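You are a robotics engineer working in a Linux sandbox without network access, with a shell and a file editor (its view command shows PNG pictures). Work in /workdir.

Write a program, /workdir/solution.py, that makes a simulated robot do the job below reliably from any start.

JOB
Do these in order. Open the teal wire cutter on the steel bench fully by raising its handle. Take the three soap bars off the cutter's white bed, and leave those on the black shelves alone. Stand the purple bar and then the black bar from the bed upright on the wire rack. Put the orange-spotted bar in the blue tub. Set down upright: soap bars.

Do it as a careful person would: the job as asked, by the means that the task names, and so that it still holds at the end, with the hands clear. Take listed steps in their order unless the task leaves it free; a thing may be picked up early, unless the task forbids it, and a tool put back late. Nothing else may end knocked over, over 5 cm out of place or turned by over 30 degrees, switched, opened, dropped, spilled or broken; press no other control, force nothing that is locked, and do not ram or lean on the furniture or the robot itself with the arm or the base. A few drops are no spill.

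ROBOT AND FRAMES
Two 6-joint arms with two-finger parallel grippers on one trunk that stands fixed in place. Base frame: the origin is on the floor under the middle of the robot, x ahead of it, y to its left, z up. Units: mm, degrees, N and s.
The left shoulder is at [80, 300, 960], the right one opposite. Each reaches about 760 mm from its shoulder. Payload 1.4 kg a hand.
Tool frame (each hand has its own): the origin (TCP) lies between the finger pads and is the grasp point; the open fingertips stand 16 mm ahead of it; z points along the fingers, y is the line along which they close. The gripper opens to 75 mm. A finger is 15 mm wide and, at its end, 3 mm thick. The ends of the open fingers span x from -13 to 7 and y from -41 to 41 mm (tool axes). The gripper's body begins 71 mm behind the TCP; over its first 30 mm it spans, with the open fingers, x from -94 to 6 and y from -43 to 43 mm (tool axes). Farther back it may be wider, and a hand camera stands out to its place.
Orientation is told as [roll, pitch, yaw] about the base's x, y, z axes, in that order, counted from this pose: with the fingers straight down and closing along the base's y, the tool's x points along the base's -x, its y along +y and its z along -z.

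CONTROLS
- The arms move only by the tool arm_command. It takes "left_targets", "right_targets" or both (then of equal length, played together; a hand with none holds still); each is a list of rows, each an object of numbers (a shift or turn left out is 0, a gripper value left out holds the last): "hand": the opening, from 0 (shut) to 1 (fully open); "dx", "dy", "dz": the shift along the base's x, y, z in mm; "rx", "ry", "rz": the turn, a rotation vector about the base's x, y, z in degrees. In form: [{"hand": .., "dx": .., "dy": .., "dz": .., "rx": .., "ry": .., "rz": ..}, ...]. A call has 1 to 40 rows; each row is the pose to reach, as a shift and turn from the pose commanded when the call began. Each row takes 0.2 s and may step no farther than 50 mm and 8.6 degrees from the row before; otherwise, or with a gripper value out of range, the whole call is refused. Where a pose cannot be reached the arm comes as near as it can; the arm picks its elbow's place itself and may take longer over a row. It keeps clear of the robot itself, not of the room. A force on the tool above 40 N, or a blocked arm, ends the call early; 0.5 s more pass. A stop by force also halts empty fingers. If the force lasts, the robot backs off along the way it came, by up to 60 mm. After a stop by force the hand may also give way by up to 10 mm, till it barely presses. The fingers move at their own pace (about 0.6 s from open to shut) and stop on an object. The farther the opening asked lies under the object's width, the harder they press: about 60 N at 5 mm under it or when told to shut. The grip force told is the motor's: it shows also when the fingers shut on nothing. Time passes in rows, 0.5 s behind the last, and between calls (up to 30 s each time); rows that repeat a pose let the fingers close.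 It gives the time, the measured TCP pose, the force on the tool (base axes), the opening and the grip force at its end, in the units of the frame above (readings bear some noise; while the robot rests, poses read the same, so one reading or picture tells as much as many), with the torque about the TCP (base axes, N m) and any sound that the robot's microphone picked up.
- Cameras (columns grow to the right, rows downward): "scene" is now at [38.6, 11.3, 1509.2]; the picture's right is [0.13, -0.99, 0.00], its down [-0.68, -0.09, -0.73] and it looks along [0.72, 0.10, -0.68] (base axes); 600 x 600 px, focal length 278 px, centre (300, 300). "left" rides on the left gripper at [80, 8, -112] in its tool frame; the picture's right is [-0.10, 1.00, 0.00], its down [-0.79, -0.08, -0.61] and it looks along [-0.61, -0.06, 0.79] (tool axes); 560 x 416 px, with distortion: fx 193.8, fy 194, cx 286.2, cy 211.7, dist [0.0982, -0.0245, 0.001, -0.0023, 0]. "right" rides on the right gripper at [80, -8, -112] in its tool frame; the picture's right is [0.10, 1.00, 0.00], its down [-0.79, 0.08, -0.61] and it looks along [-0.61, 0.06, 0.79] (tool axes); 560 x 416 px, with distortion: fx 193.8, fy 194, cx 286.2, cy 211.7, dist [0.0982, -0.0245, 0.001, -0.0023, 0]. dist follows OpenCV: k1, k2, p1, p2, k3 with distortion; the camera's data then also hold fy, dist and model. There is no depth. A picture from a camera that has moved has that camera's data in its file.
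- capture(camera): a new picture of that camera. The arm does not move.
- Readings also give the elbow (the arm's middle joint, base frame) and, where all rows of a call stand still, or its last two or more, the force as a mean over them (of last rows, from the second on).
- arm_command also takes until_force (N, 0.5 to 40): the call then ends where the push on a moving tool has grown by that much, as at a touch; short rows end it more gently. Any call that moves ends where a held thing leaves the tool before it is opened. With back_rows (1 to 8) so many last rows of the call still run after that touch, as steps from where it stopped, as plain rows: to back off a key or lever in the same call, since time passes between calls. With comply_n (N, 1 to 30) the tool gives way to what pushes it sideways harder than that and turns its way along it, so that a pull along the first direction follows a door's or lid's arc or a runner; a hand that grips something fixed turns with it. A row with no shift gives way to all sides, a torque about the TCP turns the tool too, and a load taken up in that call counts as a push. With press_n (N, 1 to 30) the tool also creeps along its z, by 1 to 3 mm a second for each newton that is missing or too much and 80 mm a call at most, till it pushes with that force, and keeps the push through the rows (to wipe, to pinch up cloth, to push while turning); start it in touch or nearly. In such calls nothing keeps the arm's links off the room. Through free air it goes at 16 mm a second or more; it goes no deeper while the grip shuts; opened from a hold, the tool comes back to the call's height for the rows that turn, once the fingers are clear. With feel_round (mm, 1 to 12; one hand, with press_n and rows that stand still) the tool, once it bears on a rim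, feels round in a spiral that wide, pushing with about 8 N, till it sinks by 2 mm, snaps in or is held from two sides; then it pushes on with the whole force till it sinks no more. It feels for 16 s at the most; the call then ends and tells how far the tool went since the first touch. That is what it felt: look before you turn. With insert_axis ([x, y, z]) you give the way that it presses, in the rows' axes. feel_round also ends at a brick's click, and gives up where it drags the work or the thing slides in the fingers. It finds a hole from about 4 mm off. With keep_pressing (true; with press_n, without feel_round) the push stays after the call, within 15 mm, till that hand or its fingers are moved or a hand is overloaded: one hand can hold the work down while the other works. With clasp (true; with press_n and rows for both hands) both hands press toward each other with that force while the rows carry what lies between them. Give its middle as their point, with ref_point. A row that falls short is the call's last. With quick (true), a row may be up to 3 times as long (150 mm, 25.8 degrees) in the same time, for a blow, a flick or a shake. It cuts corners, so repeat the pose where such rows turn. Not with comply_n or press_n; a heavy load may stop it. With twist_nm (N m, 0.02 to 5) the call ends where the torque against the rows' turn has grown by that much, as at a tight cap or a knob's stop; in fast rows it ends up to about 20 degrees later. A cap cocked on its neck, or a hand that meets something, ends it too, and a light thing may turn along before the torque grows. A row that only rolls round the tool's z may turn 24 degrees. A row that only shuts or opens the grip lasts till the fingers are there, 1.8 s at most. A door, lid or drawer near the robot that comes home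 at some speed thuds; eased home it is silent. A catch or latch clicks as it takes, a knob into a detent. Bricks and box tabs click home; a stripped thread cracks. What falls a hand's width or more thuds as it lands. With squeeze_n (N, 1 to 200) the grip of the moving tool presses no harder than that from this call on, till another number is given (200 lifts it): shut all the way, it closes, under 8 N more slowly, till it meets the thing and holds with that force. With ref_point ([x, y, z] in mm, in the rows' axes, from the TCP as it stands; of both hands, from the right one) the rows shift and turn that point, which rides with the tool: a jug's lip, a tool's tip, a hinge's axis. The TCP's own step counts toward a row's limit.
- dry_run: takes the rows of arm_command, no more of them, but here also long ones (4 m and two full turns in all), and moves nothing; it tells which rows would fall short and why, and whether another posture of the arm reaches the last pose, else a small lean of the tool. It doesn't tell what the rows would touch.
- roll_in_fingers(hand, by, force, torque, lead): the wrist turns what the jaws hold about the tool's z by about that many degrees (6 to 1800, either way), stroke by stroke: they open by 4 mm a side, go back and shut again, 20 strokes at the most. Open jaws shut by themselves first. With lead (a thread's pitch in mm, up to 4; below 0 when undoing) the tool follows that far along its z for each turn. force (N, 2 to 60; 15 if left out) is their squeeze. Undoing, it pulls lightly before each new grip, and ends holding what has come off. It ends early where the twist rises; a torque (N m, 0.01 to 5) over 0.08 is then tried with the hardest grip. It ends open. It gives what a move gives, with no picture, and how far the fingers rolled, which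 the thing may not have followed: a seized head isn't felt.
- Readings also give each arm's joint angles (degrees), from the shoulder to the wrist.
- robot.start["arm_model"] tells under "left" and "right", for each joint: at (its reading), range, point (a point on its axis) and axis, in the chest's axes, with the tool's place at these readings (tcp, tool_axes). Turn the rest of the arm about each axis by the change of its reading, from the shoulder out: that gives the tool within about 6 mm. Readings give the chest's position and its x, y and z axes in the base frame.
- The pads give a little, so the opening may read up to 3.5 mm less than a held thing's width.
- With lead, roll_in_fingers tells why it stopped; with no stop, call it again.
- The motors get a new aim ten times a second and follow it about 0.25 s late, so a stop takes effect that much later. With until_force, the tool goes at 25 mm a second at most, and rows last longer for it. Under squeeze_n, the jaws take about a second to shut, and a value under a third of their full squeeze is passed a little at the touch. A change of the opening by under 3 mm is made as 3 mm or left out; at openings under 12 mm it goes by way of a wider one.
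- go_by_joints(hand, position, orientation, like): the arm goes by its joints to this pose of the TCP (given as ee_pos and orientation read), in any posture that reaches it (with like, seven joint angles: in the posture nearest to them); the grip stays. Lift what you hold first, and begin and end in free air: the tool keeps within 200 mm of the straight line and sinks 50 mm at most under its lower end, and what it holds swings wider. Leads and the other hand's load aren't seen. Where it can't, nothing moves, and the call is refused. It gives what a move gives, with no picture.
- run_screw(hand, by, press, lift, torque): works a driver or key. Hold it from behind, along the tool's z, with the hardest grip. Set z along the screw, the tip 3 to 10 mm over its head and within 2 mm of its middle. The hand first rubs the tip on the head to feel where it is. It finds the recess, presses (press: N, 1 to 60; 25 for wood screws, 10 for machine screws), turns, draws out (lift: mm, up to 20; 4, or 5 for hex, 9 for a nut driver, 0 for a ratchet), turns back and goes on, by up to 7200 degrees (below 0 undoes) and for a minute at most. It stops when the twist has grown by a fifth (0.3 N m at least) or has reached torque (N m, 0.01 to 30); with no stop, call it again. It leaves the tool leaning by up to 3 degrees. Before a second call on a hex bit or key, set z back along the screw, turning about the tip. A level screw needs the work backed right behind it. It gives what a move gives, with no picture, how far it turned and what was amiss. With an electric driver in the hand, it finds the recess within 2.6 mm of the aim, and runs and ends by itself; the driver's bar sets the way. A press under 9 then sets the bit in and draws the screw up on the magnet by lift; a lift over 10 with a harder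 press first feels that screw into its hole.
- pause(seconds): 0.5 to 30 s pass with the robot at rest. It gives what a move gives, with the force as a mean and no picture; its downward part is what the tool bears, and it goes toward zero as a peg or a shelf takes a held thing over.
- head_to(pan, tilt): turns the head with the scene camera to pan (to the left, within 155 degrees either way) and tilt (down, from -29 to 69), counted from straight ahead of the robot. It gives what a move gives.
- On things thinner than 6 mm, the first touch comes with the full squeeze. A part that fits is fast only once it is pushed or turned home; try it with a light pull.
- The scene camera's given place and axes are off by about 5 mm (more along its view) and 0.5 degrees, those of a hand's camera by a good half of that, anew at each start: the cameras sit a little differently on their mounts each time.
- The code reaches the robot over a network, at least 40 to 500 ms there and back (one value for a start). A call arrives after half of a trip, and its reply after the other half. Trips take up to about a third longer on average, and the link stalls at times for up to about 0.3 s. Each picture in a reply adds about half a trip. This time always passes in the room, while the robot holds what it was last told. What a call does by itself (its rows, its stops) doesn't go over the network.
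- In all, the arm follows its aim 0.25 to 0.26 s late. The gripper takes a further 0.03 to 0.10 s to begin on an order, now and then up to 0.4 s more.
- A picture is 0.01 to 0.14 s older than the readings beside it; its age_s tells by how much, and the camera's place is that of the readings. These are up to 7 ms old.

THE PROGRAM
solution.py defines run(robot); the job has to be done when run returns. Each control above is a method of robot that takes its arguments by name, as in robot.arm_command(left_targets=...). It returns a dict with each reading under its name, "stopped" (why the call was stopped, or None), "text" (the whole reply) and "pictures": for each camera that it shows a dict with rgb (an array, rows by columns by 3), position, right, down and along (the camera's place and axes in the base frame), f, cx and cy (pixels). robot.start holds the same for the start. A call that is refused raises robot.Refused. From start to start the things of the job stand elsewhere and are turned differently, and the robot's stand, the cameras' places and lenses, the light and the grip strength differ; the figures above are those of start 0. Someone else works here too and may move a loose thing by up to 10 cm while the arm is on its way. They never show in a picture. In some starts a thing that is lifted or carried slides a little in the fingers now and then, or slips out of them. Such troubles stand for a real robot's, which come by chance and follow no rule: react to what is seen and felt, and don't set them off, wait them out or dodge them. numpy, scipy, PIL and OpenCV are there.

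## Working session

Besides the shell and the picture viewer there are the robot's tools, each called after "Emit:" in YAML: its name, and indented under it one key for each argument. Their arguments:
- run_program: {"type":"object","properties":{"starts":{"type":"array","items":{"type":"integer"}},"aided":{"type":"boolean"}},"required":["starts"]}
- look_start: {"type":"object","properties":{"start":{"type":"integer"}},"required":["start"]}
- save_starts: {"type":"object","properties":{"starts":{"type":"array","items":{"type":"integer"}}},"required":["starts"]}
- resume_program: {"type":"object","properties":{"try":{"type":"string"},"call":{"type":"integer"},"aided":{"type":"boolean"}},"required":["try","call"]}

Start 0 reads:
clock: 0.0
left_ee_pos: [305.3, 302.2, 884.4]
left_orientation: [0.3, 0.0, 0.0]
left_wrist_force: [-0.6, 0.1, -0.1]
left_wrist_torque: [0.03, 0.0, -0.01]
left_grip_width: 74.9
left_finger_force: 0.1
left_joint angles: [-0.3, 7.9, 0.0, 118.3, 53.7, 90.3, -0.3]
left_elbow: [116.0, 300.2, 1221.0]
right_ee_pos: [306.2, -299.3, 884.3]
right_orientation: [-0.1, -0.1, 0.6]
right_wrist_force: [-0.6, 0.7, -0.4]
right_wrist_torque: [0.01, 0.01, -0.01]
right_grip_width: 74.9
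right_finger_force: 0.0
right_joint angles: [0.3, 8.0, 0.0, 118.3, 53.6, 90.1, -0.3]
right_elbow: [116.9, -300.0, 1221.1]
chest position: [0.0, -0.1, 960.0]
chest axes: [[1.0, 0.0, 0.0], [0.0, 1.0, 0.0], [0.0, 0.0, 1.0]]
head pan, tilt: [7.6, 43.2]
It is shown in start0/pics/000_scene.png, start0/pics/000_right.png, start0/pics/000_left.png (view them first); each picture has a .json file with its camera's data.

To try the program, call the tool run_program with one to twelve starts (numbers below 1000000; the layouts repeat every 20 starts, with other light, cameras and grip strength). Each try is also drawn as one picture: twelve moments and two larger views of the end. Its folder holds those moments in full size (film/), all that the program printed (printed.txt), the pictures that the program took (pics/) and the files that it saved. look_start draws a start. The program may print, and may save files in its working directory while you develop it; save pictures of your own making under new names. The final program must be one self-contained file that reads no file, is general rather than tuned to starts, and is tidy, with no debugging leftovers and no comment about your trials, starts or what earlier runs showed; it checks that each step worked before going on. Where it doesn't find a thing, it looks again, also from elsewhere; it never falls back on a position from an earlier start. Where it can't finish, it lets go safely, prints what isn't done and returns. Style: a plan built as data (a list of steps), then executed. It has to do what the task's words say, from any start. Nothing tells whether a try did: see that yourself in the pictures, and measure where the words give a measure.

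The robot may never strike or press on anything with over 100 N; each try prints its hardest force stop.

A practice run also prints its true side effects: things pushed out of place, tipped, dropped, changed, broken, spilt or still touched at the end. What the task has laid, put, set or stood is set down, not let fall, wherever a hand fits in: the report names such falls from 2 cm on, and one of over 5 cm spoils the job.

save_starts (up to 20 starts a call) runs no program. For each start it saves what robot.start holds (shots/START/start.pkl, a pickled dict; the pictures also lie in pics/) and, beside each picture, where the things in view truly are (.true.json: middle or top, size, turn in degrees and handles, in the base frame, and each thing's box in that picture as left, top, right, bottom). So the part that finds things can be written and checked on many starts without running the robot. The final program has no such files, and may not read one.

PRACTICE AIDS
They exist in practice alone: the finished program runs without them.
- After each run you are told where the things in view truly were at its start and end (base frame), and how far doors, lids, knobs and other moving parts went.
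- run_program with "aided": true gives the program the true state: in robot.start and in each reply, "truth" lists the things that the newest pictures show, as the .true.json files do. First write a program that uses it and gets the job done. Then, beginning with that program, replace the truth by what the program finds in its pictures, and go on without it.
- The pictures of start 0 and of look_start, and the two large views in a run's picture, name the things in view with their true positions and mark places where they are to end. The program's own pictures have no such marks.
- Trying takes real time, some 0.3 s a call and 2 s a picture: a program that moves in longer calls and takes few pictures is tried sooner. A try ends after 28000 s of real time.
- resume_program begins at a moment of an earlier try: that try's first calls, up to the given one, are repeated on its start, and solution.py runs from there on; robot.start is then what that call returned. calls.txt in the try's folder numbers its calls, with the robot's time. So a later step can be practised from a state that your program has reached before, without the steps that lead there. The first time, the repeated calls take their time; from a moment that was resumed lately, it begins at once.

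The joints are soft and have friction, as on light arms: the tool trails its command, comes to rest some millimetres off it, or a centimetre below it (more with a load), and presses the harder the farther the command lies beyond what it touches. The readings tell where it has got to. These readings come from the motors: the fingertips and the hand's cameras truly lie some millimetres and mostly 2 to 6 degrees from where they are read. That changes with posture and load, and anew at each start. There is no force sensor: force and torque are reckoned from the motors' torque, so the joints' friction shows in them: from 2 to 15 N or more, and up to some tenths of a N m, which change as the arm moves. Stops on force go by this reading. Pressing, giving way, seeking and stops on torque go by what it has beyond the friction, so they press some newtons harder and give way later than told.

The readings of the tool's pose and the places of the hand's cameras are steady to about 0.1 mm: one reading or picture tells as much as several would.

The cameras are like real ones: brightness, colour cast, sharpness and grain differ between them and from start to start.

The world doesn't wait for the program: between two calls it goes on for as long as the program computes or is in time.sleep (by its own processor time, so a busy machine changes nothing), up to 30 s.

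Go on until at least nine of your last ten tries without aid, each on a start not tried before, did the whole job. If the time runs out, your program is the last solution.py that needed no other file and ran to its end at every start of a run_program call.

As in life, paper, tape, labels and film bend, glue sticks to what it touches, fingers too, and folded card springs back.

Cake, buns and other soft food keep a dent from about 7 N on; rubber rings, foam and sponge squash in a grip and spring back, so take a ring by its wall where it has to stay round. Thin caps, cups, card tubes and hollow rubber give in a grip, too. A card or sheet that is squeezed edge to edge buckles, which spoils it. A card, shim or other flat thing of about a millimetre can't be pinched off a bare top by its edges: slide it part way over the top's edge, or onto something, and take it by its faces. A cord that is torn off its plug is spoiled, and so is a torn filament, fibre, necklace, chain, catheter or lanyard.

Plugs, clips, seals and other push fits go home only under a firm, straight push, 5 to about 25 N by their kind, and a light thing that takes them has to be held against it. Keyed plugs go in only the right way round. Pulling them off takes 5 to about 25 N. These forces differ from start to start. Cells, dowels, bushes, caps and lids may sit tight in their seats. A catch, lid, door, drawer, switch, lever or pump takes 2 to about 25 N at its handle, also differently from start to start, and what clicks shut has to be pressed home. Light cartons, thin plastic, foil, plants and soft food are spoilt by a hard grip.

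```bash
cd /workdir; ls -laR . | head -50; cat start0/pics/*.json; nproc; python3 -c "import cv2, scipy, numpy; print(cv2.__version__, scipy.__version__, numpy.__version__)"
```

```text
.:
total 16
drwxr-xr-x  4 agent agent 4096 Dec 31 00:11 .
drwxr-xr-x 22 root  root  4096 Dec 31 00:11 ..
drwxr-xr-x  2 agent agent 4096 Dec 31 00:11 pics
drwxr-xr-x  3 agent agent 4096 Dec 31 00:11 start0

./pics:
total 8
drwxr-xr-x 2 agent agent 4096 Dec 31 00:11 .
drwxr-xr-x 4 agent agent 4096 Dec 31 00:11 ..

./start0:
total 12
drwxr-xr-x 3 agent agent 4096 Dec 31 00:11 .
drwxr-xr-x 4 agent agent 4096 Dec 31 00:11 ..
drwxr-xr-x 2 agent agent 4096 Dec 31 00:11 pics

./start0/pics:
total 1068
drwxr-xr-x 2 agent agent   4096 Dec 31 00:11 .
drwxr-xr-x 3 agent agent   4096 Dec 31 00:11 ..
-rw-r--r-- 1 agent agent    273 Jan  1  1970 000_left.json
-rw-r--r-- 1 agent agent 336772 Jan  1  1970 000_left.png
-rw-r--r-- 1 agent agent    275 Jan  1  1970 000_right.json
-rw-r--r-- 1 agent agent 268631 Jan  1  1970 000_right.png
-rw-r--r-- 1 agent agent    192 Jan  1  1970 000_scene.json
-rw-r--r-- 1 agent agent 460935 Jan  1  1970 000_scene.png
{"position": [224.7, 309.4, 996.5], "right": [0.098, 0.9952, 0.0052], "down": [0.7864, -0.0806, 0.6124], "along": [0.6099, -0.0559, -0.7906], "f": 193.8, "cx": 286.2, "cy": 211.7, "fy": 194.0, "dist": [0.0982, -0.0245, 0.001, -0.0023, 0], "model": "radial", "age_s": 0.051}{"position": [226.4, -308.6, 996.2], "right": [-0.1068, 0.9943, -0.0022], "down": [0.7846, 0.0857, 0.6142], "along": [0.6108, 0.0638, -0.7892], "f": 193.8, "cx": 286.2, "cy": 211.7, "fy": 194.0, "dist": [0.0982, -0.0245, 0.001, -0.0023, 0], "model": "radial", "age_s": 0.027}{"position": [38.6, 11.3, 1509.2], "right": [0.1321, -0.9912, 0.0], "down": [-0.678, -0.0903, -0.7295], "along": [0.7231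, 0.0964, -0.684], "f": 277.9, "cx": 300.0, "cy": 300.0, "age_s": 0.038}2
4.12.0 1.16.1 2.3.5
```

View /workdir/start0/pics/000_scene.png

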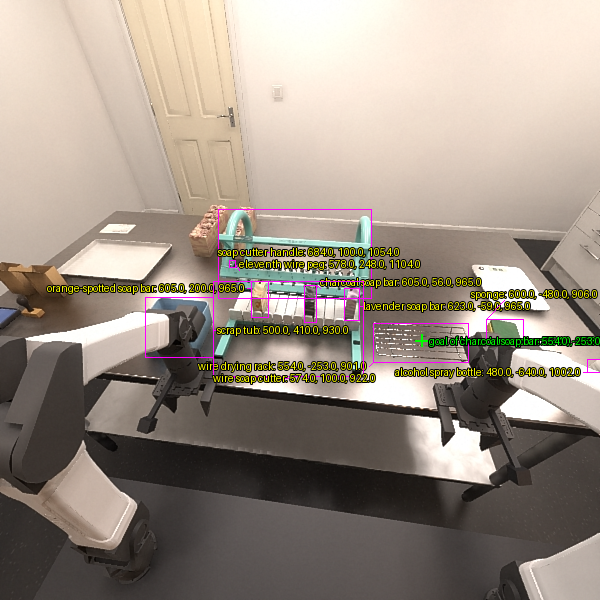

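View /workdir/start0/pics/000_right.png

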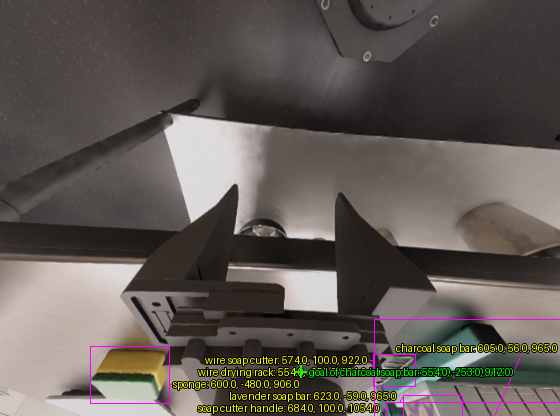

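View /workdir/start0/pics/000_left.png

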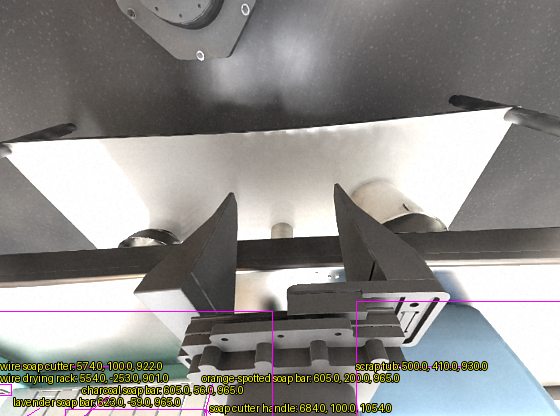

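Emit:
save_starts:
  starts: [0,1,2,3,4,5,6,7,8,9,10,11,12,13,14,15,16,17,18,19]

```text
shots/0: start.pkl, pics/000_scene.true.json, pics/000_right.true.json, pics/000_left.true.json
shots/1: start.pkl, pics/000_scene.true.json, pics/000_right.true.json, pics/000_left.true.json
shots/2: start.pkl, pics/000_scene.true.json, pics/000_right.true.json, pics/000_left.true.json
shots/3: start.pkl, pics/000_scene.true.json, pics/000_right.true.json, pics/000_left.true.json
shots/4: start.pkl, pics/000_scene.true.json, pics/000_right.true.json, pics/000_left.true.json
shots/5: start.pkl, pics/000_scene.true.json, pics/000_right.true.json, pics/000_left.true.json
shots/6: start.pkl, pics/000_scene.true.json, pics/000_right.true.json, pics/000_left.true.json
shots/7: start.pkl, pics/000_scene.true.json, pics/000_right.true.json, pics/000_left.true.json
shots/8: start.pkl, pics/000_scene.true.json, pics/000_right.true.json, pics/000_left.true.json
shots/9: start.pkl, pics/000_scene.true.json, pics/000_right.true.json, pics/000_left.true.json
shots/10: start.pkl, pics/000_scene.true.json, pics/000_right.true.json, pics/000_left.true.json
shots/11: start.pkl, pics/000_scene.true.json, pics/000_right.true.json, pics/000_left.true.json
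shots/12: start.pkl, pics/000_scene.true.json, pics/000_right.true.json, pics/000_left.true.json
shots/13: start.pkl, pics/000_scene.true.json, pics/000_right.true.json, pics/000_left.true.json
shots/14: start.pkl, pics/000_scene.true.json, pics/000_right.true.json, pics/000_left.true.json
shots/15: start.pkl, pics/000_scene.true.json, pics/000_right.true.json, pics/000_left.true.json
shots/16: start.pkl, pics/000_scene.true.json, pics/000_right.true.json, pics/000_left.true.json
shots/17: start.pkl, pics/000_scene.true.json, pics/000_right.true.json, pics/000_left.true.json
shots/18: start.pkl, pics/000_scene.true.json, pics/000_right.true.json, pics/000_left.true.json
shots/19: start.pkl, pics/000_scene.true.json, pics/000_right.true.json, pics/000_left.true.json
```

```bash
cd /workdir; ls -R shots | head -30; cat shots/0/pics/*scene*.true.json
```

```text
shots:
0
1
10
11
12
13
14
15
16
17
18
19
2
3
4
5
6
7
8
9

shots/0:
pics
start.pkl

shots/0/pics:
000_left.json
000_left.png
000_left.true.json
{"time_s": 0.0, "things": [{"name": "soap cutter handle", "centre": [684.0, 100.0, 1054.0], "handles": [[595.0, 100.0, 1162.0]], "moves": "turns", "axis": [0.0, 1.0, 0.0], "pivot": [700.0, 100.0, 931.0], "now": 50.0, "shut_open": [0.0, 74.0], "box": [218, 209, 371, 298]}, {"name": "lavender soap bar", "centre": [623.0, -59.0, 965.0], "size": [28.0, 63.0, 84.0], "yaw": -99.0, "tilt": 0, "foot_top_z": [923.0, 1006.0], "box": [344, 288, 359, 320]}, {"name": "wire drying rack", "top": [554.0, -253.0, 912.0], "size": [230.0, 96.0], "yaw": 93.0}, {"name": "charcoal soap bar", "centre": [605.0, 56.0, 965.0], "size": [28.0, 63.0, 84.0], "yaw": 92.0, "tilt": 1, "foot_top_z": [923.0, 1007.0], "box": [304, 285, 316, 322]}, {"name": "orange-spotted soap bar", "centre": [605.0, 200.0, 965.0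], "size": [28.0, 63.0, 84.0], "yaw": 90.0, "tilt": 0, "foot_top_z": [923.0, 1006.0], "box": [251, 281, 268, 317]}, {"name": "scrap tub", "centre": [500.0, 410.0, 930.0], "size": [150.0, 150.0, 80.0], "yaw": 90.0, "tilt": 0, "foot_top_z": [890.0, 970.0], "box": [145, 297, 213, 357]}, {"name": "wire drying rack", "centre": [554.0, -253.0, 901.0], "size": [253.0, 114.0, 22.0], "yaw": 93.0, "tilt": 0, "foot_top_z": [890.0, 912.0], "box": [373, 323, 468, 362]}, {"name": "sponge", "centre": [600.0, -480.0, 906.0], "corners": [[551.0, -502.0, 893.0], [639.0, -517.0, 893.0], [649.0, -458.0, 907.0], [561.0, -443.0, 919.0]], "top_z": 922.0, "box": [486, 319, 523, 344]}, {"name": "eleventh wire peg", "centre": [578.0, 248.0, 1104.0], "handles": [[578.0, 248.0, 1104.0]], "moves": "turns", "axis": [0.64, 0.0, -0.77], "pivot": [588.0, 248.0, 1091.0], "now": -0.0, "shut_open": [0.0, 360.0], "box": [229, 260, 235, 267]}, {"name": "wire soap cutter", "centre": [574.0, 100.0, 922.0], "size": [398.0, 278.0, 64.0], "yaw": 90.0, "tilt": 0, "foot_top_z": [890.0, 953.0], "box": [213, 281, 363, 376]}, {"name": "alcohol spray bottle", "centre": [480.0, -640.0, 1002.0], "size": [99.0, 52.0, 225.0], "yaw": -90.0, "tilt": 0, "foot_top_z": [890.0, 1115.0], "box": [587, 359, 600, 372]}]}
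```

```bash
cd /workdir; cat > summ.py <<'E'
import json,pickle
for s in range(20):
    t=json.load(open(f'shots/{s}/pics/000_scene.true.json'))
    st=pickle.load(open(f'shots/{s}/start.pkl','rb'))
    print('==',s, st['head pan, tilt'] if 'head pan, tilt' in st else None, st['left_ee_pos'], st['right_ee_pos'])
    for th in t['things']:
        d={k:v for k,v in th.items() if k not in('box','name','moves','corners')}
        if 'peg' in th['name']: continue
        print('  ',th['name'],d)
E
python3 summ.py | head -130; python3 -c "
import pickle
st=pickle.load(open('shots/0/start.pkl','rb'))
for k,v in st.items():
    if k!='pictures': print(k,':',v)
print({k:{a:(b if a!='rgb' else b.shape) for a,b in v.items()} for k,v in st['pictures'].items()})
"
```

```text
== 0 [7.6, 43.2] [305.3, 302.2, 884.4] [306.2, -299.3, 884.3]
   soap cutter handle {'centre': [684.0, 100.0, 1054.0], 'handles': [[595.0, 100.0, 1162.0]], 'axis': [0.0, 1.0, 0.0], 'pivot': [700.0, 100.0, 931.0], 'now': 50.0, 'shut_open': [0.0, 74.0]}
   lavender soap bar {'centre': [623.0, -59.0, 965.0], 'size': [28.0, 63.0, 84.0], 'yaw': -99.0, 'tilt': 0, 'foot_top_z': [923.0, 1006.0]}
   wire drying rack {'top': [554.0, -253.0, 912.0], 'size': [230.0, 96.0], 'yaw': 93.0}
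   charcoal soap bar {'centre': [605.0, 56.0, 965.0], 'size': [28.0, 63.0, 84.0], 'yaw': 92.0, 'tilt': 1, 'foot_top_z': [923.0, 1007.0]}
   orange-spotted soap bar {'centre': [605.0, 200.0, 965.0], 'size': [28.0, 63.0, 84.0], 'yaw': 90.0, 'tilt': 0, 'foot_top_z': [923.0, 1006.0]}
   scrap tub {'centre': [500.0, 410.0, 930.0], 'size': [150.0, 150.0, 80.0], 'yaw': 90.0, 'tilt': 0, 'foot_top_z': [890.0, 970.0]}
   wire drying rack {'centre': [554.0, -253.0, 901.0], 'size': [253.0, 114.0, 22.0], 'yaw': 93.0, 'tilt': 0, 'foot_top_z': [890.0, 912.0]}
   sponge {'centre': [600.0, -480.0, 906.0], 'top_z': 922.0}
   wire soap cutter {'centre': [574.0, 100.0, 922.0], 'size': [398.0, 278.0, 64.0], 'yaw': 90.0, 'tilt': 0, 'foot_top_z': [890.0, 953.0]}
   alcohol spray bottle {'centre': [480.0, -640.0, 1002.0], 'size': [99.0, 52.0, 225.0], 'yaw': -90.0, 'tilt': 0, 'foot_top_z': [890.0, 1115.0]}
== 1 [21.1, 47.9] [306.7, 302.2, 1033.4] [241.4, -466.1, 1034.9]
   soap cutter handle {'centre': [634.0, 350.0, 1054.0], 'handles': [[545.0, 350.0, 1162.0]], 'axis': [0.0, 1.0, 0.0], 'pivot': [650.0, 350.0, 931.0], 'now': 50.0, 'shut_open': [0.0, 74.0]}
   lavender soap bar {'centre': [555.0, 194.0, 965.0], 'size': [28.0, 63.0, 84.0], 'yaw': 88.0, 'tilt': 1, 'foot_top_z': [923.0, 1007.0]}
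   wire drying rack {'top': [422.0, -48.0, 912.0], 'size': [230.0, 96.0], 'yaw': -152.0}
   charcoal soap bar {'centre': [555.0, 306.0, 965.0], 'size': [28.0, 63.0, 84.0], 'yaw': 92.0, 'tilt': 1, 'foot_top_z': [923.0, 1007.0]}
   scrap tub {'centre': [450.0, 660.0, 930.0], 'size': [150.0, 150.0, 80.0], 'yaw': 90.0, 'tilt': 0, 'foot_top_z': [890.0, 970.0]}
   alcohol spray bottle {'centre': [430.0, -390.0, 1002.0], 'size': [99.0, 52.0, 225.0], 'yaw': -90.0, 'tilt': 0, 'foot_top_z': [890.0, 1115.0]}
   alcohol spray bottle trigger {'centre': [430.0, -359.0, 1070.0], 'handles': [[430.0, -353.0, 1065.0]], 'axis': [-1.0, 0.0, 0.0], 'pivot': [430.0, -364.0, 1093.0], 'now': -0.0, 'shut_open': [0.0, 20.0]}
   wire soap cutter {'centre': [524.0, 350.0, 922.0], 'size': [398.0, 278.0, 64.0], 'yaw': 90.0, 'tilt': 0, 'foot_top_z': [890.0, 953.0]}
   wire drying rack {'centre': [422.0, -48.0, 901.0], 'size': [253.0, 114.0, 22.0], 'yaw': -152.0, 'tilt': 0, 'foot_top_z': [890.0, 912.0]}
   sponge {'centre': [550.0, -230.0, 906.0], 'top_z': 922.0}
== 2 [-3.0, 40.5] [302.7, 300.2, 888.8] [303.0, -300.2, 884.6]
   soap cutter handle {'centre': [734.0, -50.0, 1054.0], 'handles': [[645.0, -50.0, 1162.0]], 'axis': [0.0, 1.0, 0.0], 'pivot': [750.0, -50.0, 931.0], 'now': 50.0, 'shut_open': [0.0, 74.0]}
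   lavender soap bar {'centre': [655.0, -206.0, 965.0], 'size': [28.0, 63.0, 84.0], 'yaw': 88.0, 'tilt': 1, 'foot_top_z': [923.0, 1007.0]}
   charcoal soap bar {'centre': [655.0, -94.0, 965.0], 'size': [28.0, 63.0, 84.0], 'yaw': 92.0, 'tilt': 1, 'foot_top_z': [923.0, 1007.0]}
   orange-spotted soap bar {'centre': [655.0, 50.0, 965.0], 'size': [28.0, 63.0, 84.0], 'yaw': 90.0, 'tilt': 0, 'foot_top_z': [923.0, 1006.0]}
   scrap tub {'centre': [550.0, 260.0, 930.0], 'size': [150.0, 150.0, 80.0], 'yaw': 90.0, 'tilt': 0, 'foot_top_z': [890.0, 970.0]}
   wire drying rack {'centre': [566.0, -427.0, 901.0], 'size': [253.0, 114.0, 22.0], 'yaw': -78.0, 'tilt': 0, 'foot_top_z': [890.0, 912.0]}
   wire soap cutter {'centre': [624.0, -50.0, 922.0], 'size': [398.0, 278.0, 64.0], 'yaw': 90.0, 'tilt': 0, 'foot_top_z': [890.0, 953.0]}
== 3 [-8.0, 42.9] [397.4, 300.6, 884.8] [395.8, -300.0, 884.3]
   soap cutter handle {'centre': [784.0, -200.0, 1054.0], 'handles': [[695.0, -200.0, 1162.0]], 'axis': [0.0, 1.0, 0.0], 'pivot': [800.0, -200.0, 931.0], 'now': 50.0, 'shut_open': [0.0, 74.0]}
   lavender soap bar {'centre': [705.0, -356.0, 965.0], 'size': [28.0, 63.0, 84.0], 'yaw': 88.0, 'tilt': 1, 'foot_top_z': [923.0, 1007.0]}
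   wire drying rack {'top': [608.0, -516.0, 912.0], 'size': [230.0, 96.0], 'yaw': -5.0}
   charcoal soap bar {'centre': [705.0, -244.0, 965.0], 'size': [28.0, 63.0, 84.0], 'yaw': 92.0, 'tilt': 1, 'foot_top_z': [923.0, 1007.0]}
   orange-spotted soap bar {'centre': [705.0, -100.0, 965.0], 'size': [28.0, 63.0, 84.0], 'yaw': 90.0, 'tilt': 0, 'foot_top_z': [923.0, 1006.0]}
   scrap tub {'centre': [600.0, 110.0, 930.0], 'size': [150.0, 150.0, 80.0], 'yaw': 90.0, 'tilt': 0, 'foot_top_z': [890.0, 970.0]}
   soap crumb {'centre': [482.0, 44.0, 891.0], 'size': [4.0, 4.0, 2.0], 'yaw': 170.0, 'tilt': 0, 'foot_top_z': [890.0, 892.0]}
   wire drying rack {'centre': [608.0, -516.0, 901.0], 'size': [253.0, 114.0, 22.0], 'yaw': -5.0, 'tilt': 0, 'foot_top_z': [890.0, 912.0]}
   wire soap cutter {'centre': [674.0, -200.0, 922.0], 'size': [398.0, 278.0, 64.0], 'yaw': 90.0, 'tilt': 0, 'foot_top_z': [890.0, 953.0]}
   rubber stamp {'centre': [630.0, 590.0, 926.0], 'size': [50.0, 25.0, 72.0], 'yaw': 90.0, 'tilt': 0, 'foot_top_z': [890.0, 962.0]}
   soap box flap {'centre': [695.0, 598.0, 1007.0], 'handles': [[686.0, 597.0, 1014.0]], 'axis': [0.07, -1.0, 0.0], 'pivot': [711.0, 599.0, 990.0], 'now': 135.0, 'shut_open': [0.0, 135.0]}
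== 4 [2.8, 38.2] [306.0, 298.9, 885.2] [302.9, -301.9, 884.3]
   soap cutter handle {'centre': [734.0, 50.0, 1054.0], 'handles': [[645.0, 50.0, 1162.0]], 'axis': [0.0, 1.0, 0.0], 'pivot': [750.0, 50.0, 931.0], 'now': 50.0, 'shut_open': [0.0, 74.0]}
   lavender soap bar {'centre': [655.0, -106.0, 965.0], 'size': [28.0, 63.0, 84.0], 'yaw': 88.0, 'tilt': 1, 'foot_top_z': [923.0, 1007.0]}
   wire drying rack {'top': [522.0, -299.0, 912.0], 'size': [230.0, 96.0], 'yaw': -90.0}
   charcoal soap bar {'centre': [655.0, 6.0, 965.0], 'size': [28.0, 63.0, 84.0], 'yaw': 92.0, 'tilt': 1, 'foot_top_z': [923.0, 1007.0]}
   orange-spotted soap bar {'centre': [655.0, 150.0, 965.0], 'size': [28.0, 63.0, 84.0], 'yaw': 90.0, 'tilt': 0, 'foot_top_z': [923.0, 1006.0]}
   scrap tub {'centre': [550.0, 360.0, 930.0], 'size': [150.0, 150.0, 80.0], 'yaw': 90.0, 'tilt': 0, 'foot_top_z': [890.0, 970.0]}
   wire drying rack {'centre': [522.0, -299.0, 901.0], 'size': [253.0, 114.0, 22.0], 'yaw': -90.0, 'tilt': 0, 'foot_top_z': [890.0, 912.0]}
   sponge {'centre': [650.0, -530.0, 906.0], 'top_z': 922.0}
   wire soap cutter {'centre': [624.0, 50.0, 922.0], 'size': [398.0, 278.0, 64.0], 'yaw': 90.0, 'tilt': 0, 'foot_top_z': [890.0, 953.0]}
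== 5 [-2.9, 42.1] [307.6, 301.0, 884.8] [305.5, -302.2, 883.7]
   soap cutter handle {'centre': [684.0, 0.0, 1054.0], 'handles': [[595.0, 0.0, 1162.0]], 'axis': [0.0, 1.0, 0.0], 'pivot': [700.0, 0.0, 931.0], 'now': 50.0, 'shut_open': [0.0, 74.0]}
   lavender soap bar {'centre': [605.0, -156.0, 965.0], 'size': [28.0, 63.0, 84.0], 'yaw': 88.0, 'tilt': 1, 'foot_top_z': [923.0, 1007.0]}
   wire drying rack {'top': [527.0, -344.0, 912.0], 'size': [230.0, 96.0], 'yaw': -156.0}
   charcoal soap bar {'centre': [605.0, -44.0, 965.0], 'size': [28.0, 63.0, 84.0], 'yaw': 92.0, 'tilt': 1, 'foot_top_z': [923.0, 1007.0]}
   orange-spotted soap bar {'centre': [605.0, 100.0, 965.0], 'size': [28.0, 63.0, 84.0], 'yaw': 90.0, 'tilt': 0, 'foot_top_z': [923.0, 1006.0]}
   scrap tub {'centre': [500.0, 310.0, 930.0], 'size': [150.0, 150.0, 80.0], 'yaw': 90.0, 'tilt': 0, 'foot_top_z': [890.0, 970.0]}
   wire drying rack {'centre': [527.0, -344.0, 901.0], 'size': [253.0, 114.0, 22.0], 'yaw': -156.0, 'tilt': 0, 'foot_top_z': [890.0, 912.0]}
   sponge {'centre': [600.0, -580.0, 906.0], 'top_z': 922.0}
   wire soap cutter {'centre': [574.0, 0.0, 922.0], 'size': [398.0, 278.0, 64.0], 'yaw': 90.0, 'tilt': 0, 'foot_top_z': [890.0, 953.0]}
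== 6 [9.4, 39.8] [306.5, 300.0, 1033.5] [236.8, -463.2, 1034.6]
   soap cutter handle {'centre': [634.0, 150.0, 1054.0], 'handles': [[545.0, 150.0, 1162.0]], 'axis': [0.0, 1.0, 0.0], 'pivot': [650.0, 150.0, 931.0], 'now': 50.0, 'shut_open': [0.0, 74.0]}
   lavender soap bar {'centre': [590.0, -14.0, 965.0], 'size': [28.0, 63.0, 84.0], 'yaw': 88.0, 'tilt': 0, 'foot_top_z': [923.0, 1006.0]}
   wire drying rack {'top': [508.0, -237.0, 912.0], 'size': [230.0, 96.0], 'yaw': -145.0}
   charcoal soap bar {'centre': [555.0, 106.0, 965.0], 'size': [28.0, 63.0, 84.0], 'yaw': 92.0, 'tilt': 1, 'foot_top_z': [923.0, 1007.0]}
   orange-spotted soap bar {'centre': [555.0, 250.0, 965.0], 'size': [28.0, 63.0, 84.0], 'yaw': 90.0, 'tilt': 0, 'foot_top_z': [923.0, 1006.0]}
   scrap tub {'centre': [450.0, 460.0, 930.0], 'size': [150.0, 150.0, 80.0], 'yaw': 90.0, 'tilt': 0, 'foot_top_z': [890.0, 970.0]}
   alcohol spray bottle trigger {'centre': [430.0, -559.0, 1070.0], 'handles': [[430.0, -553.0, 1065.0]], 'axis': [-1.0, 0.0, 0.0], 'pivot': [430.0, -564.0, 1093.0], 'now': -0.0, 'shut_open': [0.0, 20.0]}
   alcohol spray bottle {'centre': [430.0, -590.0, 1002.0], 'size': [99.0, 52.0, 225.0], 'yaw': -90.0, 'tilt': 0, 'foot_top_z': [890.0, 1115.0]}
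   wire soap cutter {'centre': [524.0, 150.0, 922.0], 'size': [398.0, 278.0, 64.0], 'yaw': 90.0, 'tilt': 0, 'foot_top_z': [890.0, 953.0]}
   sponge {'centre': [550.0, -430.0, 906.0], 'top_z': 922.0}
== 7 [12.9, 36.6] [397.6, 302.9, 885.0] [397.8, -297.9, 884.2]
   soap cutter handle {'centre': [784.0, 200.0, 1054.0], 'handles': [[695.0, 200.0, 1162.0]], 'axis': [0.0, 1.0, 0.0], 'pivot': [800.0, 200.0, 931.0], 'now': 50.0, 'shut_open': [0.0, 74.0]}
   lavender soap bar {'centre': [705.0, 44.0, 965.0], 'size': [28.0, 63.0, 84.0], 'yaw': 88.0, 'tilt': 1, 'foot_top_z': [923.0, 1007.0]}
   wire drying rack {'top': [711.0, -159.0, 912.0], 'size': [230.0, 96.0], 'yaw': 11.0}
   charcoal soap bar {'centre': [705.0, 156.0, 965.0], 'size': [28.0, 63.0, 84.0], 'yaw': 92.0, 'tilt': 1, 'foot_top_z': [923.0, 1007.0]}
   orange-spotted soap bar {'centre': [705.0, 300.0, 965.0], 'size': [28.0, 63.0, 84.0], 'yaw': 90.0, 'tilt': 0, 'foot_top_z': [923.0, 1006.0]}
   scrap tub {'centre': [600.0, 510.0, 930.0], 'size': [150.0, 150.0, 80.0], 'yaw': 90.0, 'tilt': 0, 'foot_top_z': [890.0, 970.0]}
   soap crumb {'centre': [482.0, 444.0, 891.0], 'size': [4.0, 4.0, 2.0], 'yaw': 170.0, 'tilt': 0, 'foot_top_z': [890.0, 892.0]}
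   sponge {'centre': [700.0, -380.0, 906.0], 'top_z': 922.0}
   alcohol spray bottle {'centre': [580.0, -540.0, 1002.0], 'size': [99.0, 52.0, 225.0], 'yaw': -90.0, 'tilt': 0, 'foot_top_z': [890.0, 1115.0]}
   wire soap cutter {'centre': [674.0, 200.0, 922.0], 'size': [398.0, 278.0, 64.0], 'yaw': 90.0, 'tilt': 0, 'foot_top_z': [890.0, 953.0]}
   wire drying rack {'centre': [711.0, -159.0, 901.0], 'size': [253.0, 114.0, 22.0], 'yaw': 11.0, 'tilt': 0, 'foot_top_z': [890.0, 912.0]}
== 8 [8.4, 47.9] [306.8, 302.4, 885.0] [307.3, -298.1, 884.5]
   soap cutter handle {'centre': [684.0, 200.0, 1054.0], 'handles': [[595.0, 200.0, 1162.0]], 'axis': [0.0, 1.0, 0.0], 'pivot': [700.0, 200.0, 931.0], 'now': 50.0, 'shut_open': [0.0, 74.0]}
   lavender soap bar {'centre': [605.0, 44.0, 965.0], 'size': [28.0, 63.0, 84.0], 'yaw': 88.0, 'tilt': 1, 'foot_top_z': [923.0, 1007.0]}
   wire drying rack {'top': [546.0, -221.0, 912.0], 'size': [230.0, 96.0], 'yaw': 155.0}
   charcoal soap bar {'centre': [605.0, 156.0, 965.0], 'size': [28.0, 63.0, 84.0], 'yaw': 92.0, 'tilt': 1, 'foot_top_z': [923.0, 1007.0]}
   orange-spotted soap bar {'centre': [605.0, 300.0, 965.0], 'size': [28.0, 63.0, 84.0], 'yaw': 90.0, 'tilt': 0, 'foot_top_z': [923.0, 1006.0]}
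   scrap tub {'centre': [500.0, 510.0, 930.0], 'size': [150.0, 150.0, 80.0], 'yaw': 90.0, 'tilt': 0, 'foot_top_z': [890.0, 970.0]}
   soap crumb {'centre': [382.0, 444.0, 891.0], 'size': [4.0, 4.0, 2.0], 'yaw': 170.0, 'tilt': 0, 'foot_top_z': [890.0, 892.0]}
   wire drying rack {'centre': [546.0, -221.0, 901.0], 'size': [253.0, 114.0, 22.0], 'yaw': 155.0, 'tilt': 0, 'foot_top_z': [890.0, 912.0]}
   sponge {'centre': [600.0, -380.0, 906.0], 'top_z': 922.0}
   alcohol spray bottle {'centre': [480.0, -540.0, 1002.0], 'size': [99.0, 52.0, 225.0], 'yaw': -90.0, 'tilt': 0, 'foot_top_z': [890.0, 1115.0]}
   wire soap cutter {'centre': [574.0, 200.0, 922.0], 'size': [398.0, 278.0, 64.0], 'yaw': 90.0, 'tilt': 0, 'foot_top_z': [890.0, 953.0]}
   alcohol spray bottle trigger {'centre': [480.0, -509.0, 1070.0], 'handles': [[480.0, -503.0, 1065.0]], 'axis': [-1.0, 0.0, 0.0], 'pivot': [480.0, -514.0, 1093.0], 'now': -0.0, 'shut_open': [0.0, 20.0]}
== 9 [4.3, 37.3] [306.3, 297.9, 884.8] [307.2, -300.1, 884.6]
   soap cutter handle {'centre': [684.0, 100.0, 1054.0], 'handles': [[595.0, 100.0, 1162.0]], 'axis': [0.0, 1.0, 0.0], 'pivot': [700.0, 100.0, 931.0], 'now': 50.0, 'shut_open': [0.0, 74.0]}
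   lavender soap bar {'centre': [605.0, -56.0, 965.0], 'size': [28.0, 63.0, 84.0], 'yaw': 88.0, 'tilt': 1, 'foot_top_z': [923.0, 1007.0]}
   wire drying rack {'top': [524.0, -318.0, 912.0], 'size': [230.0, 96.0], 'yaw': -178.0}
   charcoal soap bar {'centre': [605.0, 56.0, 965.0], 'size': [28.0, 63.0, 84.0], 'yaw': 92.0, 'tilt': 1, 'foot_top_z': [923.0, 1007.0]}
   orange-spotted soap bar {'centre': [605.0, 200.0, 965.0], 'size': [28.0, 63.0, 84.0], 'yaw': 90.0, 'tilt': 0, 'foot_top_z': [923.0, 1006.0]}
   scrap tub {'centre': [500.0, 410.0, 930.0], 'size': [150.0, 150.0, 80.0], 'yaw': 90.0, 'tilt': 0, 'foot_top_z': [890.0, 970.0]}
   wire drying rack {'centre': [524.0, -318.0, 901.0], 'size': [253.0, 114.0, 22.0], 'yaw': -178.0, 'tilt': 0, 'foot_top_z': [890.0, 912.0]}
   sponge {'centre': [600.0, -480.0, 906.0], 'top_z': 922.0}
   wire soap cutter {'centre': [574.0, 100.0, 922.0], 'size': [398.0, 278.0, 64.0], 'yaw': 90.0, 'tilt': 0, 'foot_top_z': [890.0, 953.0]}
   alcohol spray bottle {'centre': [480.0, -640.0, 1002.0], 'size': [99.0, 52.0, 225.0], 'yaw': -90.0, 'tilt': 0, 'foot_top_z': [890.0, 1115.0]}
== 10 [9.5, 37.8] [305.8, 300.2, 1033.0] [237.1, -463.1, 1035.1]
   soap cutter handle {'centre': [634.0, 150.0, 1054.0], 'handles': [[545.0, 150.0, 1162.0]], 'axis': [0.0, 1.0, 0.0], 'pivot': [650.0, 150.0, 931.0], 'now': 50.0, 'shut_open': [0.0, 74.0]}
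   lavender soap bar {'centre': [555.0, -6.0, 965.0], 'size': [28.0, 63.0, 84.0], 'yaw': 88.0, 'tilt': 1, 'foot_top_z': [923.0, 1007.0]}
   wire drying rack {'top': [560.0, -220.0, 912.0], 'size': [230.0, 96.0], 'yaw': -45.0}
   charcoal soap bar {'centre': [555.0, 106.0, 965.0], 'size': [28.0, 63.0, 84.0], 'yaw': 92.0, 'tilt': 1, 'foot_top_z': [923.0, 1007.0]}
   orange-spotted soap bar {'centre': [555.0, 250.0, 965.0], 'size': [28.0, 63.0, 84.0], 'yaw': 90.0, 'tilt': 0, 'foot_top_z': [923.0, 1006.0]}
   scrap tub {'centre': [450.0, 460.0, 930.0], 'size': [150.0, 150.0, 80.0], 'yaw': 90.0, 'tilt': 0, 'foot_top_z': [890.0, 970.0]}
   alcohol spray bottle trigger {'centre': [430.0, -559.0, 1070.0], 'handles': [[430.0, -553.0, 1065.0]], 'axis': [-1.0, 0.0, 0.0], 'pivot': [430.0, -564.0, 1093.0], 'now': -0.0, 'shut_open': [0.0, 20.0]}
   alcohol spray bottle {'centre': [430.0, -590.0, 1002.0], 'size': [99.0, 52.0, 225.0], 'yaw': -90.0, 'tilt': 0, 'foot_top_z': [890.0, 1115.0]}
   wire soap cutter {'centre': [524.0, 150.0, 922.0], 'size': [398.0, 278.0, 64.0], 'yaw': 90.0, 'tilt': 0, 'foot_top_z': [890.0, 953.0]}
   sponge {'centre': [550.0, -430.0, 906.0], 'top_z': 922.0}
== 11 [14.6, 50.0] [305.9, 297.9, 1033.9] [241.0, -466.3, 1034.9]
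   soap cutter handle {'centre': [634.0, 150.0, 1054.0], 'handles': [[545.0, 150.0, 1162.0]], 'axis': [0.0, 1.0, 0.0], 'pivot': [650.0, 150.0, 931.0], 'now': 50.0, 'shut_open': [0.0, 74.0]}
   lavender soap bar {'centre': [562.0, -15.0, 965.0], 'size': [28.0, 63.0, 84.0], 'yaw': -112.0, 'tilt': 0, 'foot_top_z': [923.0, 1006.0]}
   wire drying rack {'top': [517.0, -230.0, 912.0], 'size': [230.0, 96.0], 'yaw': 178.0}
   charcoal soap bar {'centre': [555.0, 106.0, 965.0], 'size': [28.0, 63.0, 84.0], 'yaw': 92.0, 'tilt': 1, 'foot_top_z': [923.0, 1007.0]}
   orange-spotted soap bar {'centre': [555.0, 250.0, 965.0], 'size': [28.0, 63.0, 84.0], 'yaw': 90.0, 'tilt': 0, 'foot_top_z': [923.0, 1006.0]}
   scrap tub {'centre': [450.0, 460.0, 930.0], 'size': [150.0, 150.0, 80.0], 'yaw': 90.0, 'tilt': 0, 'foot_top_z': [890.0, 970.0]}
   alcohol spray bottle trigger {'centre': [430.0, -559.0, 1070.0], 'handles': [[430.0, -553.0, 1065.0]], 'axis': [-1.0, 0.0, 0.0], 'pivot': [430.0, -564.0, 1093.0], 'now': -0.0, 'shut_open': [0.0, 20.0]}
   alcohol spray bottle {'centre': [430.0, -590.0, 1002.0], 'size': [99.0, 52.0, 225.0], 'yaw': -90.0, 'tilt': 0, 'foot_top_z': [890.0, 1115.0]}
   wire soap cutter {'centre': [524.0, 150.0, 922.0], 'size': [398.0, 278.0, 64.0], 'yaw': 90.0, 'tilt': 0, 'foot_top_z': [890.0, 953.0]}
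stopped : None
text : clock: 0.0
left_ee_pos: [305.3, 302.2, 884.4]
left_orientation: [0.3, 0.0, 0.0]
left_wrist_force: [-0.6, 0.1, -0.1]
left_wrist_torque: [0.03, 0.0, -0.01]
left_grip_width: 74.9
left_finger_force: 0.1
left_joint angles: [-0.3, 7.9, 0.0, 118.3, 53.7, 90.3, -0.3]
left_elbow: [116.0, 300.2, 1221.0]
right_ee_pos: [306.2, -299.3, 884.3]
right_orientation: [-0.1, -0.1, 0.6]
right_wrist_force: [-0.6, 0.7, -0.4]
right_wrist_torque: [0.01, 0.01, -0.01]
right_grip_width: 74.9
right_finger_force: 0.0
right_joint angles: [0.3, 8.0, 0.0, 118.3, 53.6, 90.1, -0.3]
right_elbow: [116.9, -300.0, 1221.1]
chest position: [0.0, -0.1, 960.0]
chest axes: [[1.0, 0.0, 0.0], [0.0, 1.0, 0.0], [0.0, 0.0, 1.0]]
head pan, tilt: [7.6, 43.2]
clock : 0.0
left_ee_pos : [305.3, 302.2, 884.4]
left_orientation : [0.3, 0.0, 0.0]
left_wrist_force : [-0.6, 0.1, -0.1]
left_wrist_torque : [0.03, 0.0, -0.01]
left_grip_width : 74.9
left_finger_force : 0.1
left_joint angles : [-0.3, 7.9, 0.0, 118.3, 53.7, 90.3, -0.3]
left_elbow : [116.0, 300.2, 1221.0]
right_ee_pos : [306.2, -299.3, 884.3]
right_orientation : [-0.1, -0.1, 0.6]
right_wrist_force : [-0.6, 0.7, -0.4]
right_wrist_torque : [0.01, 0.01, -0.01]
right_grip_width : 74.9
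right_finger_force : 0.0
right_joint angles : [0.3, 8.0, 0.0, 118.3, 53.6, 90.1, -0.3]
right_elbow : [116.9, -300.0, 1221.1]
chest position : [0.0, -0.1, 960.0]
chest axes : [[1.0, 0.0, 0.0], [0.0, 1.0, 0.0], [0.0, 0.0, 1.0]]
head pan, tilt : [7.6, 43.2]
arm_model : {'left': {'at': [-0.26, 7.93, 0.0, 118.33, 53.74, 90.29, -0.27], 'range': [[-148.0, 173.0], [-88.0, 118.0], [0.0, 0.0], [2.0, 175.0], [-88.0, 88.0], [2.0, 178.0], [-118.0, 118.0]], 'point': [[60.0, 300.0, -40.9], [80.0, 300.1, 0.0], [80.0, 300.1, 0.0], [116.4, 300.2, 261.5], [349.5, 301.3, 164.9], [388.9, 301.5, 90.9], [349.4, 301.5, 55.6]], 'axis': [[0.0, 0.0, -1.0], [-0.0046, 1.0, 0.0], [0.0, 0.0, 0.0], [-0.0046, 1.0, 0.0], [-0.0046, 1.0, 0.0], [1.0, 0.0046, -0.0001], [0.0002, -0.0051, 1.0]], 'slides': [False, False, False, False, False, False, False], 'tcp': [305.4, 302.2, -75.4], 'tool_axes': [[-1.0, 0.0002, 0.0002], [0.0002, 1.0, 0.0051], [-0.0002, 0.0051, -1.0]]}, 'right': {'at': [0.29, 8.0, 0.0, 118.3, 53.59, 90.12, -0.29], 'range': [[-148.0, 173.0], [-88.0, 118.0], [0.0, 0.0], [2.0, 175.0], [-88.0, 88.0], [2.0, 178.0], [-118.0, 118.0]], 'point': [[60.0, -300.0, -40.9], [80.0, -299.9, 0.0], [80.0, -299.9, 0.0], [116.8, -299.7, 261.4], [349.7, -298.5, 164.7], [389.3, -298.3, 90.8], [349.9, -298.6, 55.4]], 'axis': [[0.0, 0.0, 1.0], [-0.0051, 1.0, 0.0], [0.0, 0.0, 0.0], [-0.0051, 1.0, 0.0], [-0.0051, 1.0, 0.0], [-1.0, -0.0051, -0.0018], [0.0018, -0.0021, -1.0]], 'slides': [False, False, False, False, False, False, False], 'tcp': [306.2, -299.3, -75.7], 'tool_axes': [[-1.0, -0.0101, -0.0018], [-0.0101, 0.9999, -0.0021], [0.0018, -0.0021, -1.0]]}}
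{'scene': {'position': array([  38.6,   11.3, 1509.2]), 'right': array([ 0.1321, -0.9912,  0.    ]), 'down': array([-0.678 , -0.0903, -0.7295]), 'along': array([ 0.7231,  0.0964, -0.684 ]), 'f': 277.9, 'cx': 300.0, 'cy': 300.0, 'age_s': 0.038, 'rgb': (600, 600, 3)}, 'right': {'position': array([ 226.4, -308.6,  996.2]), 'right': array([-0.1068,  0.9943, -0.0022]), 'down': array([0.7846, 0.0857, 0.6142]), 'along': array([ 0.6108,  0.0638, -0.7892]), 'f': 193.8, 'cx': 286.2, 'cy': 211.7, 'fy': 194.0, 'dist': array([ 0.0982, -0.0245,  0.001 , -0.0023,  0.    ]), 'model': 'radial', 'age_s': 0.027, 'rgb': (416, 560, 3)}, 'left': {'position': array([224.7, 309.4, 996.5]), 'right': array([0.098 , 0.9952, 0.0052]), 'down': array([ 0.7864, -0.0806,  0.6124]), 'along': array([ 0.6099, -0.0559, -0.7906]), 'f': 193.8, 'cx': 286.2, 'cy': 211.7, 'fy': 194.0, 'dist': array([ 0.0982, -0.0245,  0.001 , -0.0023,  0.    ]), 'model': 'radial', 'age_s': 0.051, 'rgb': (416, 560, 3)}}Exception ignored on flushing sys.stdout:
BrokenPipeError: [Errno 32] Broken pipe
```

```bash
cd /workdir; python3 -c "
from PIL import Image
im=Image.open('shots/0/pics/000_scene.png').crop((130,180,500,400)).resize((1480,880),Image.LANCZOS); im.save('pics/a.png')
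W=Image.new('RGB',(2000,1600))
for s in range(20):
    W.paste(Image.open(f'shots/{s}/pics/000_scene.png').resize((400,400)),((s%5)*400,(s//5)*400))
W.save('pics/b.png')
"
```

```text
(no output)
```

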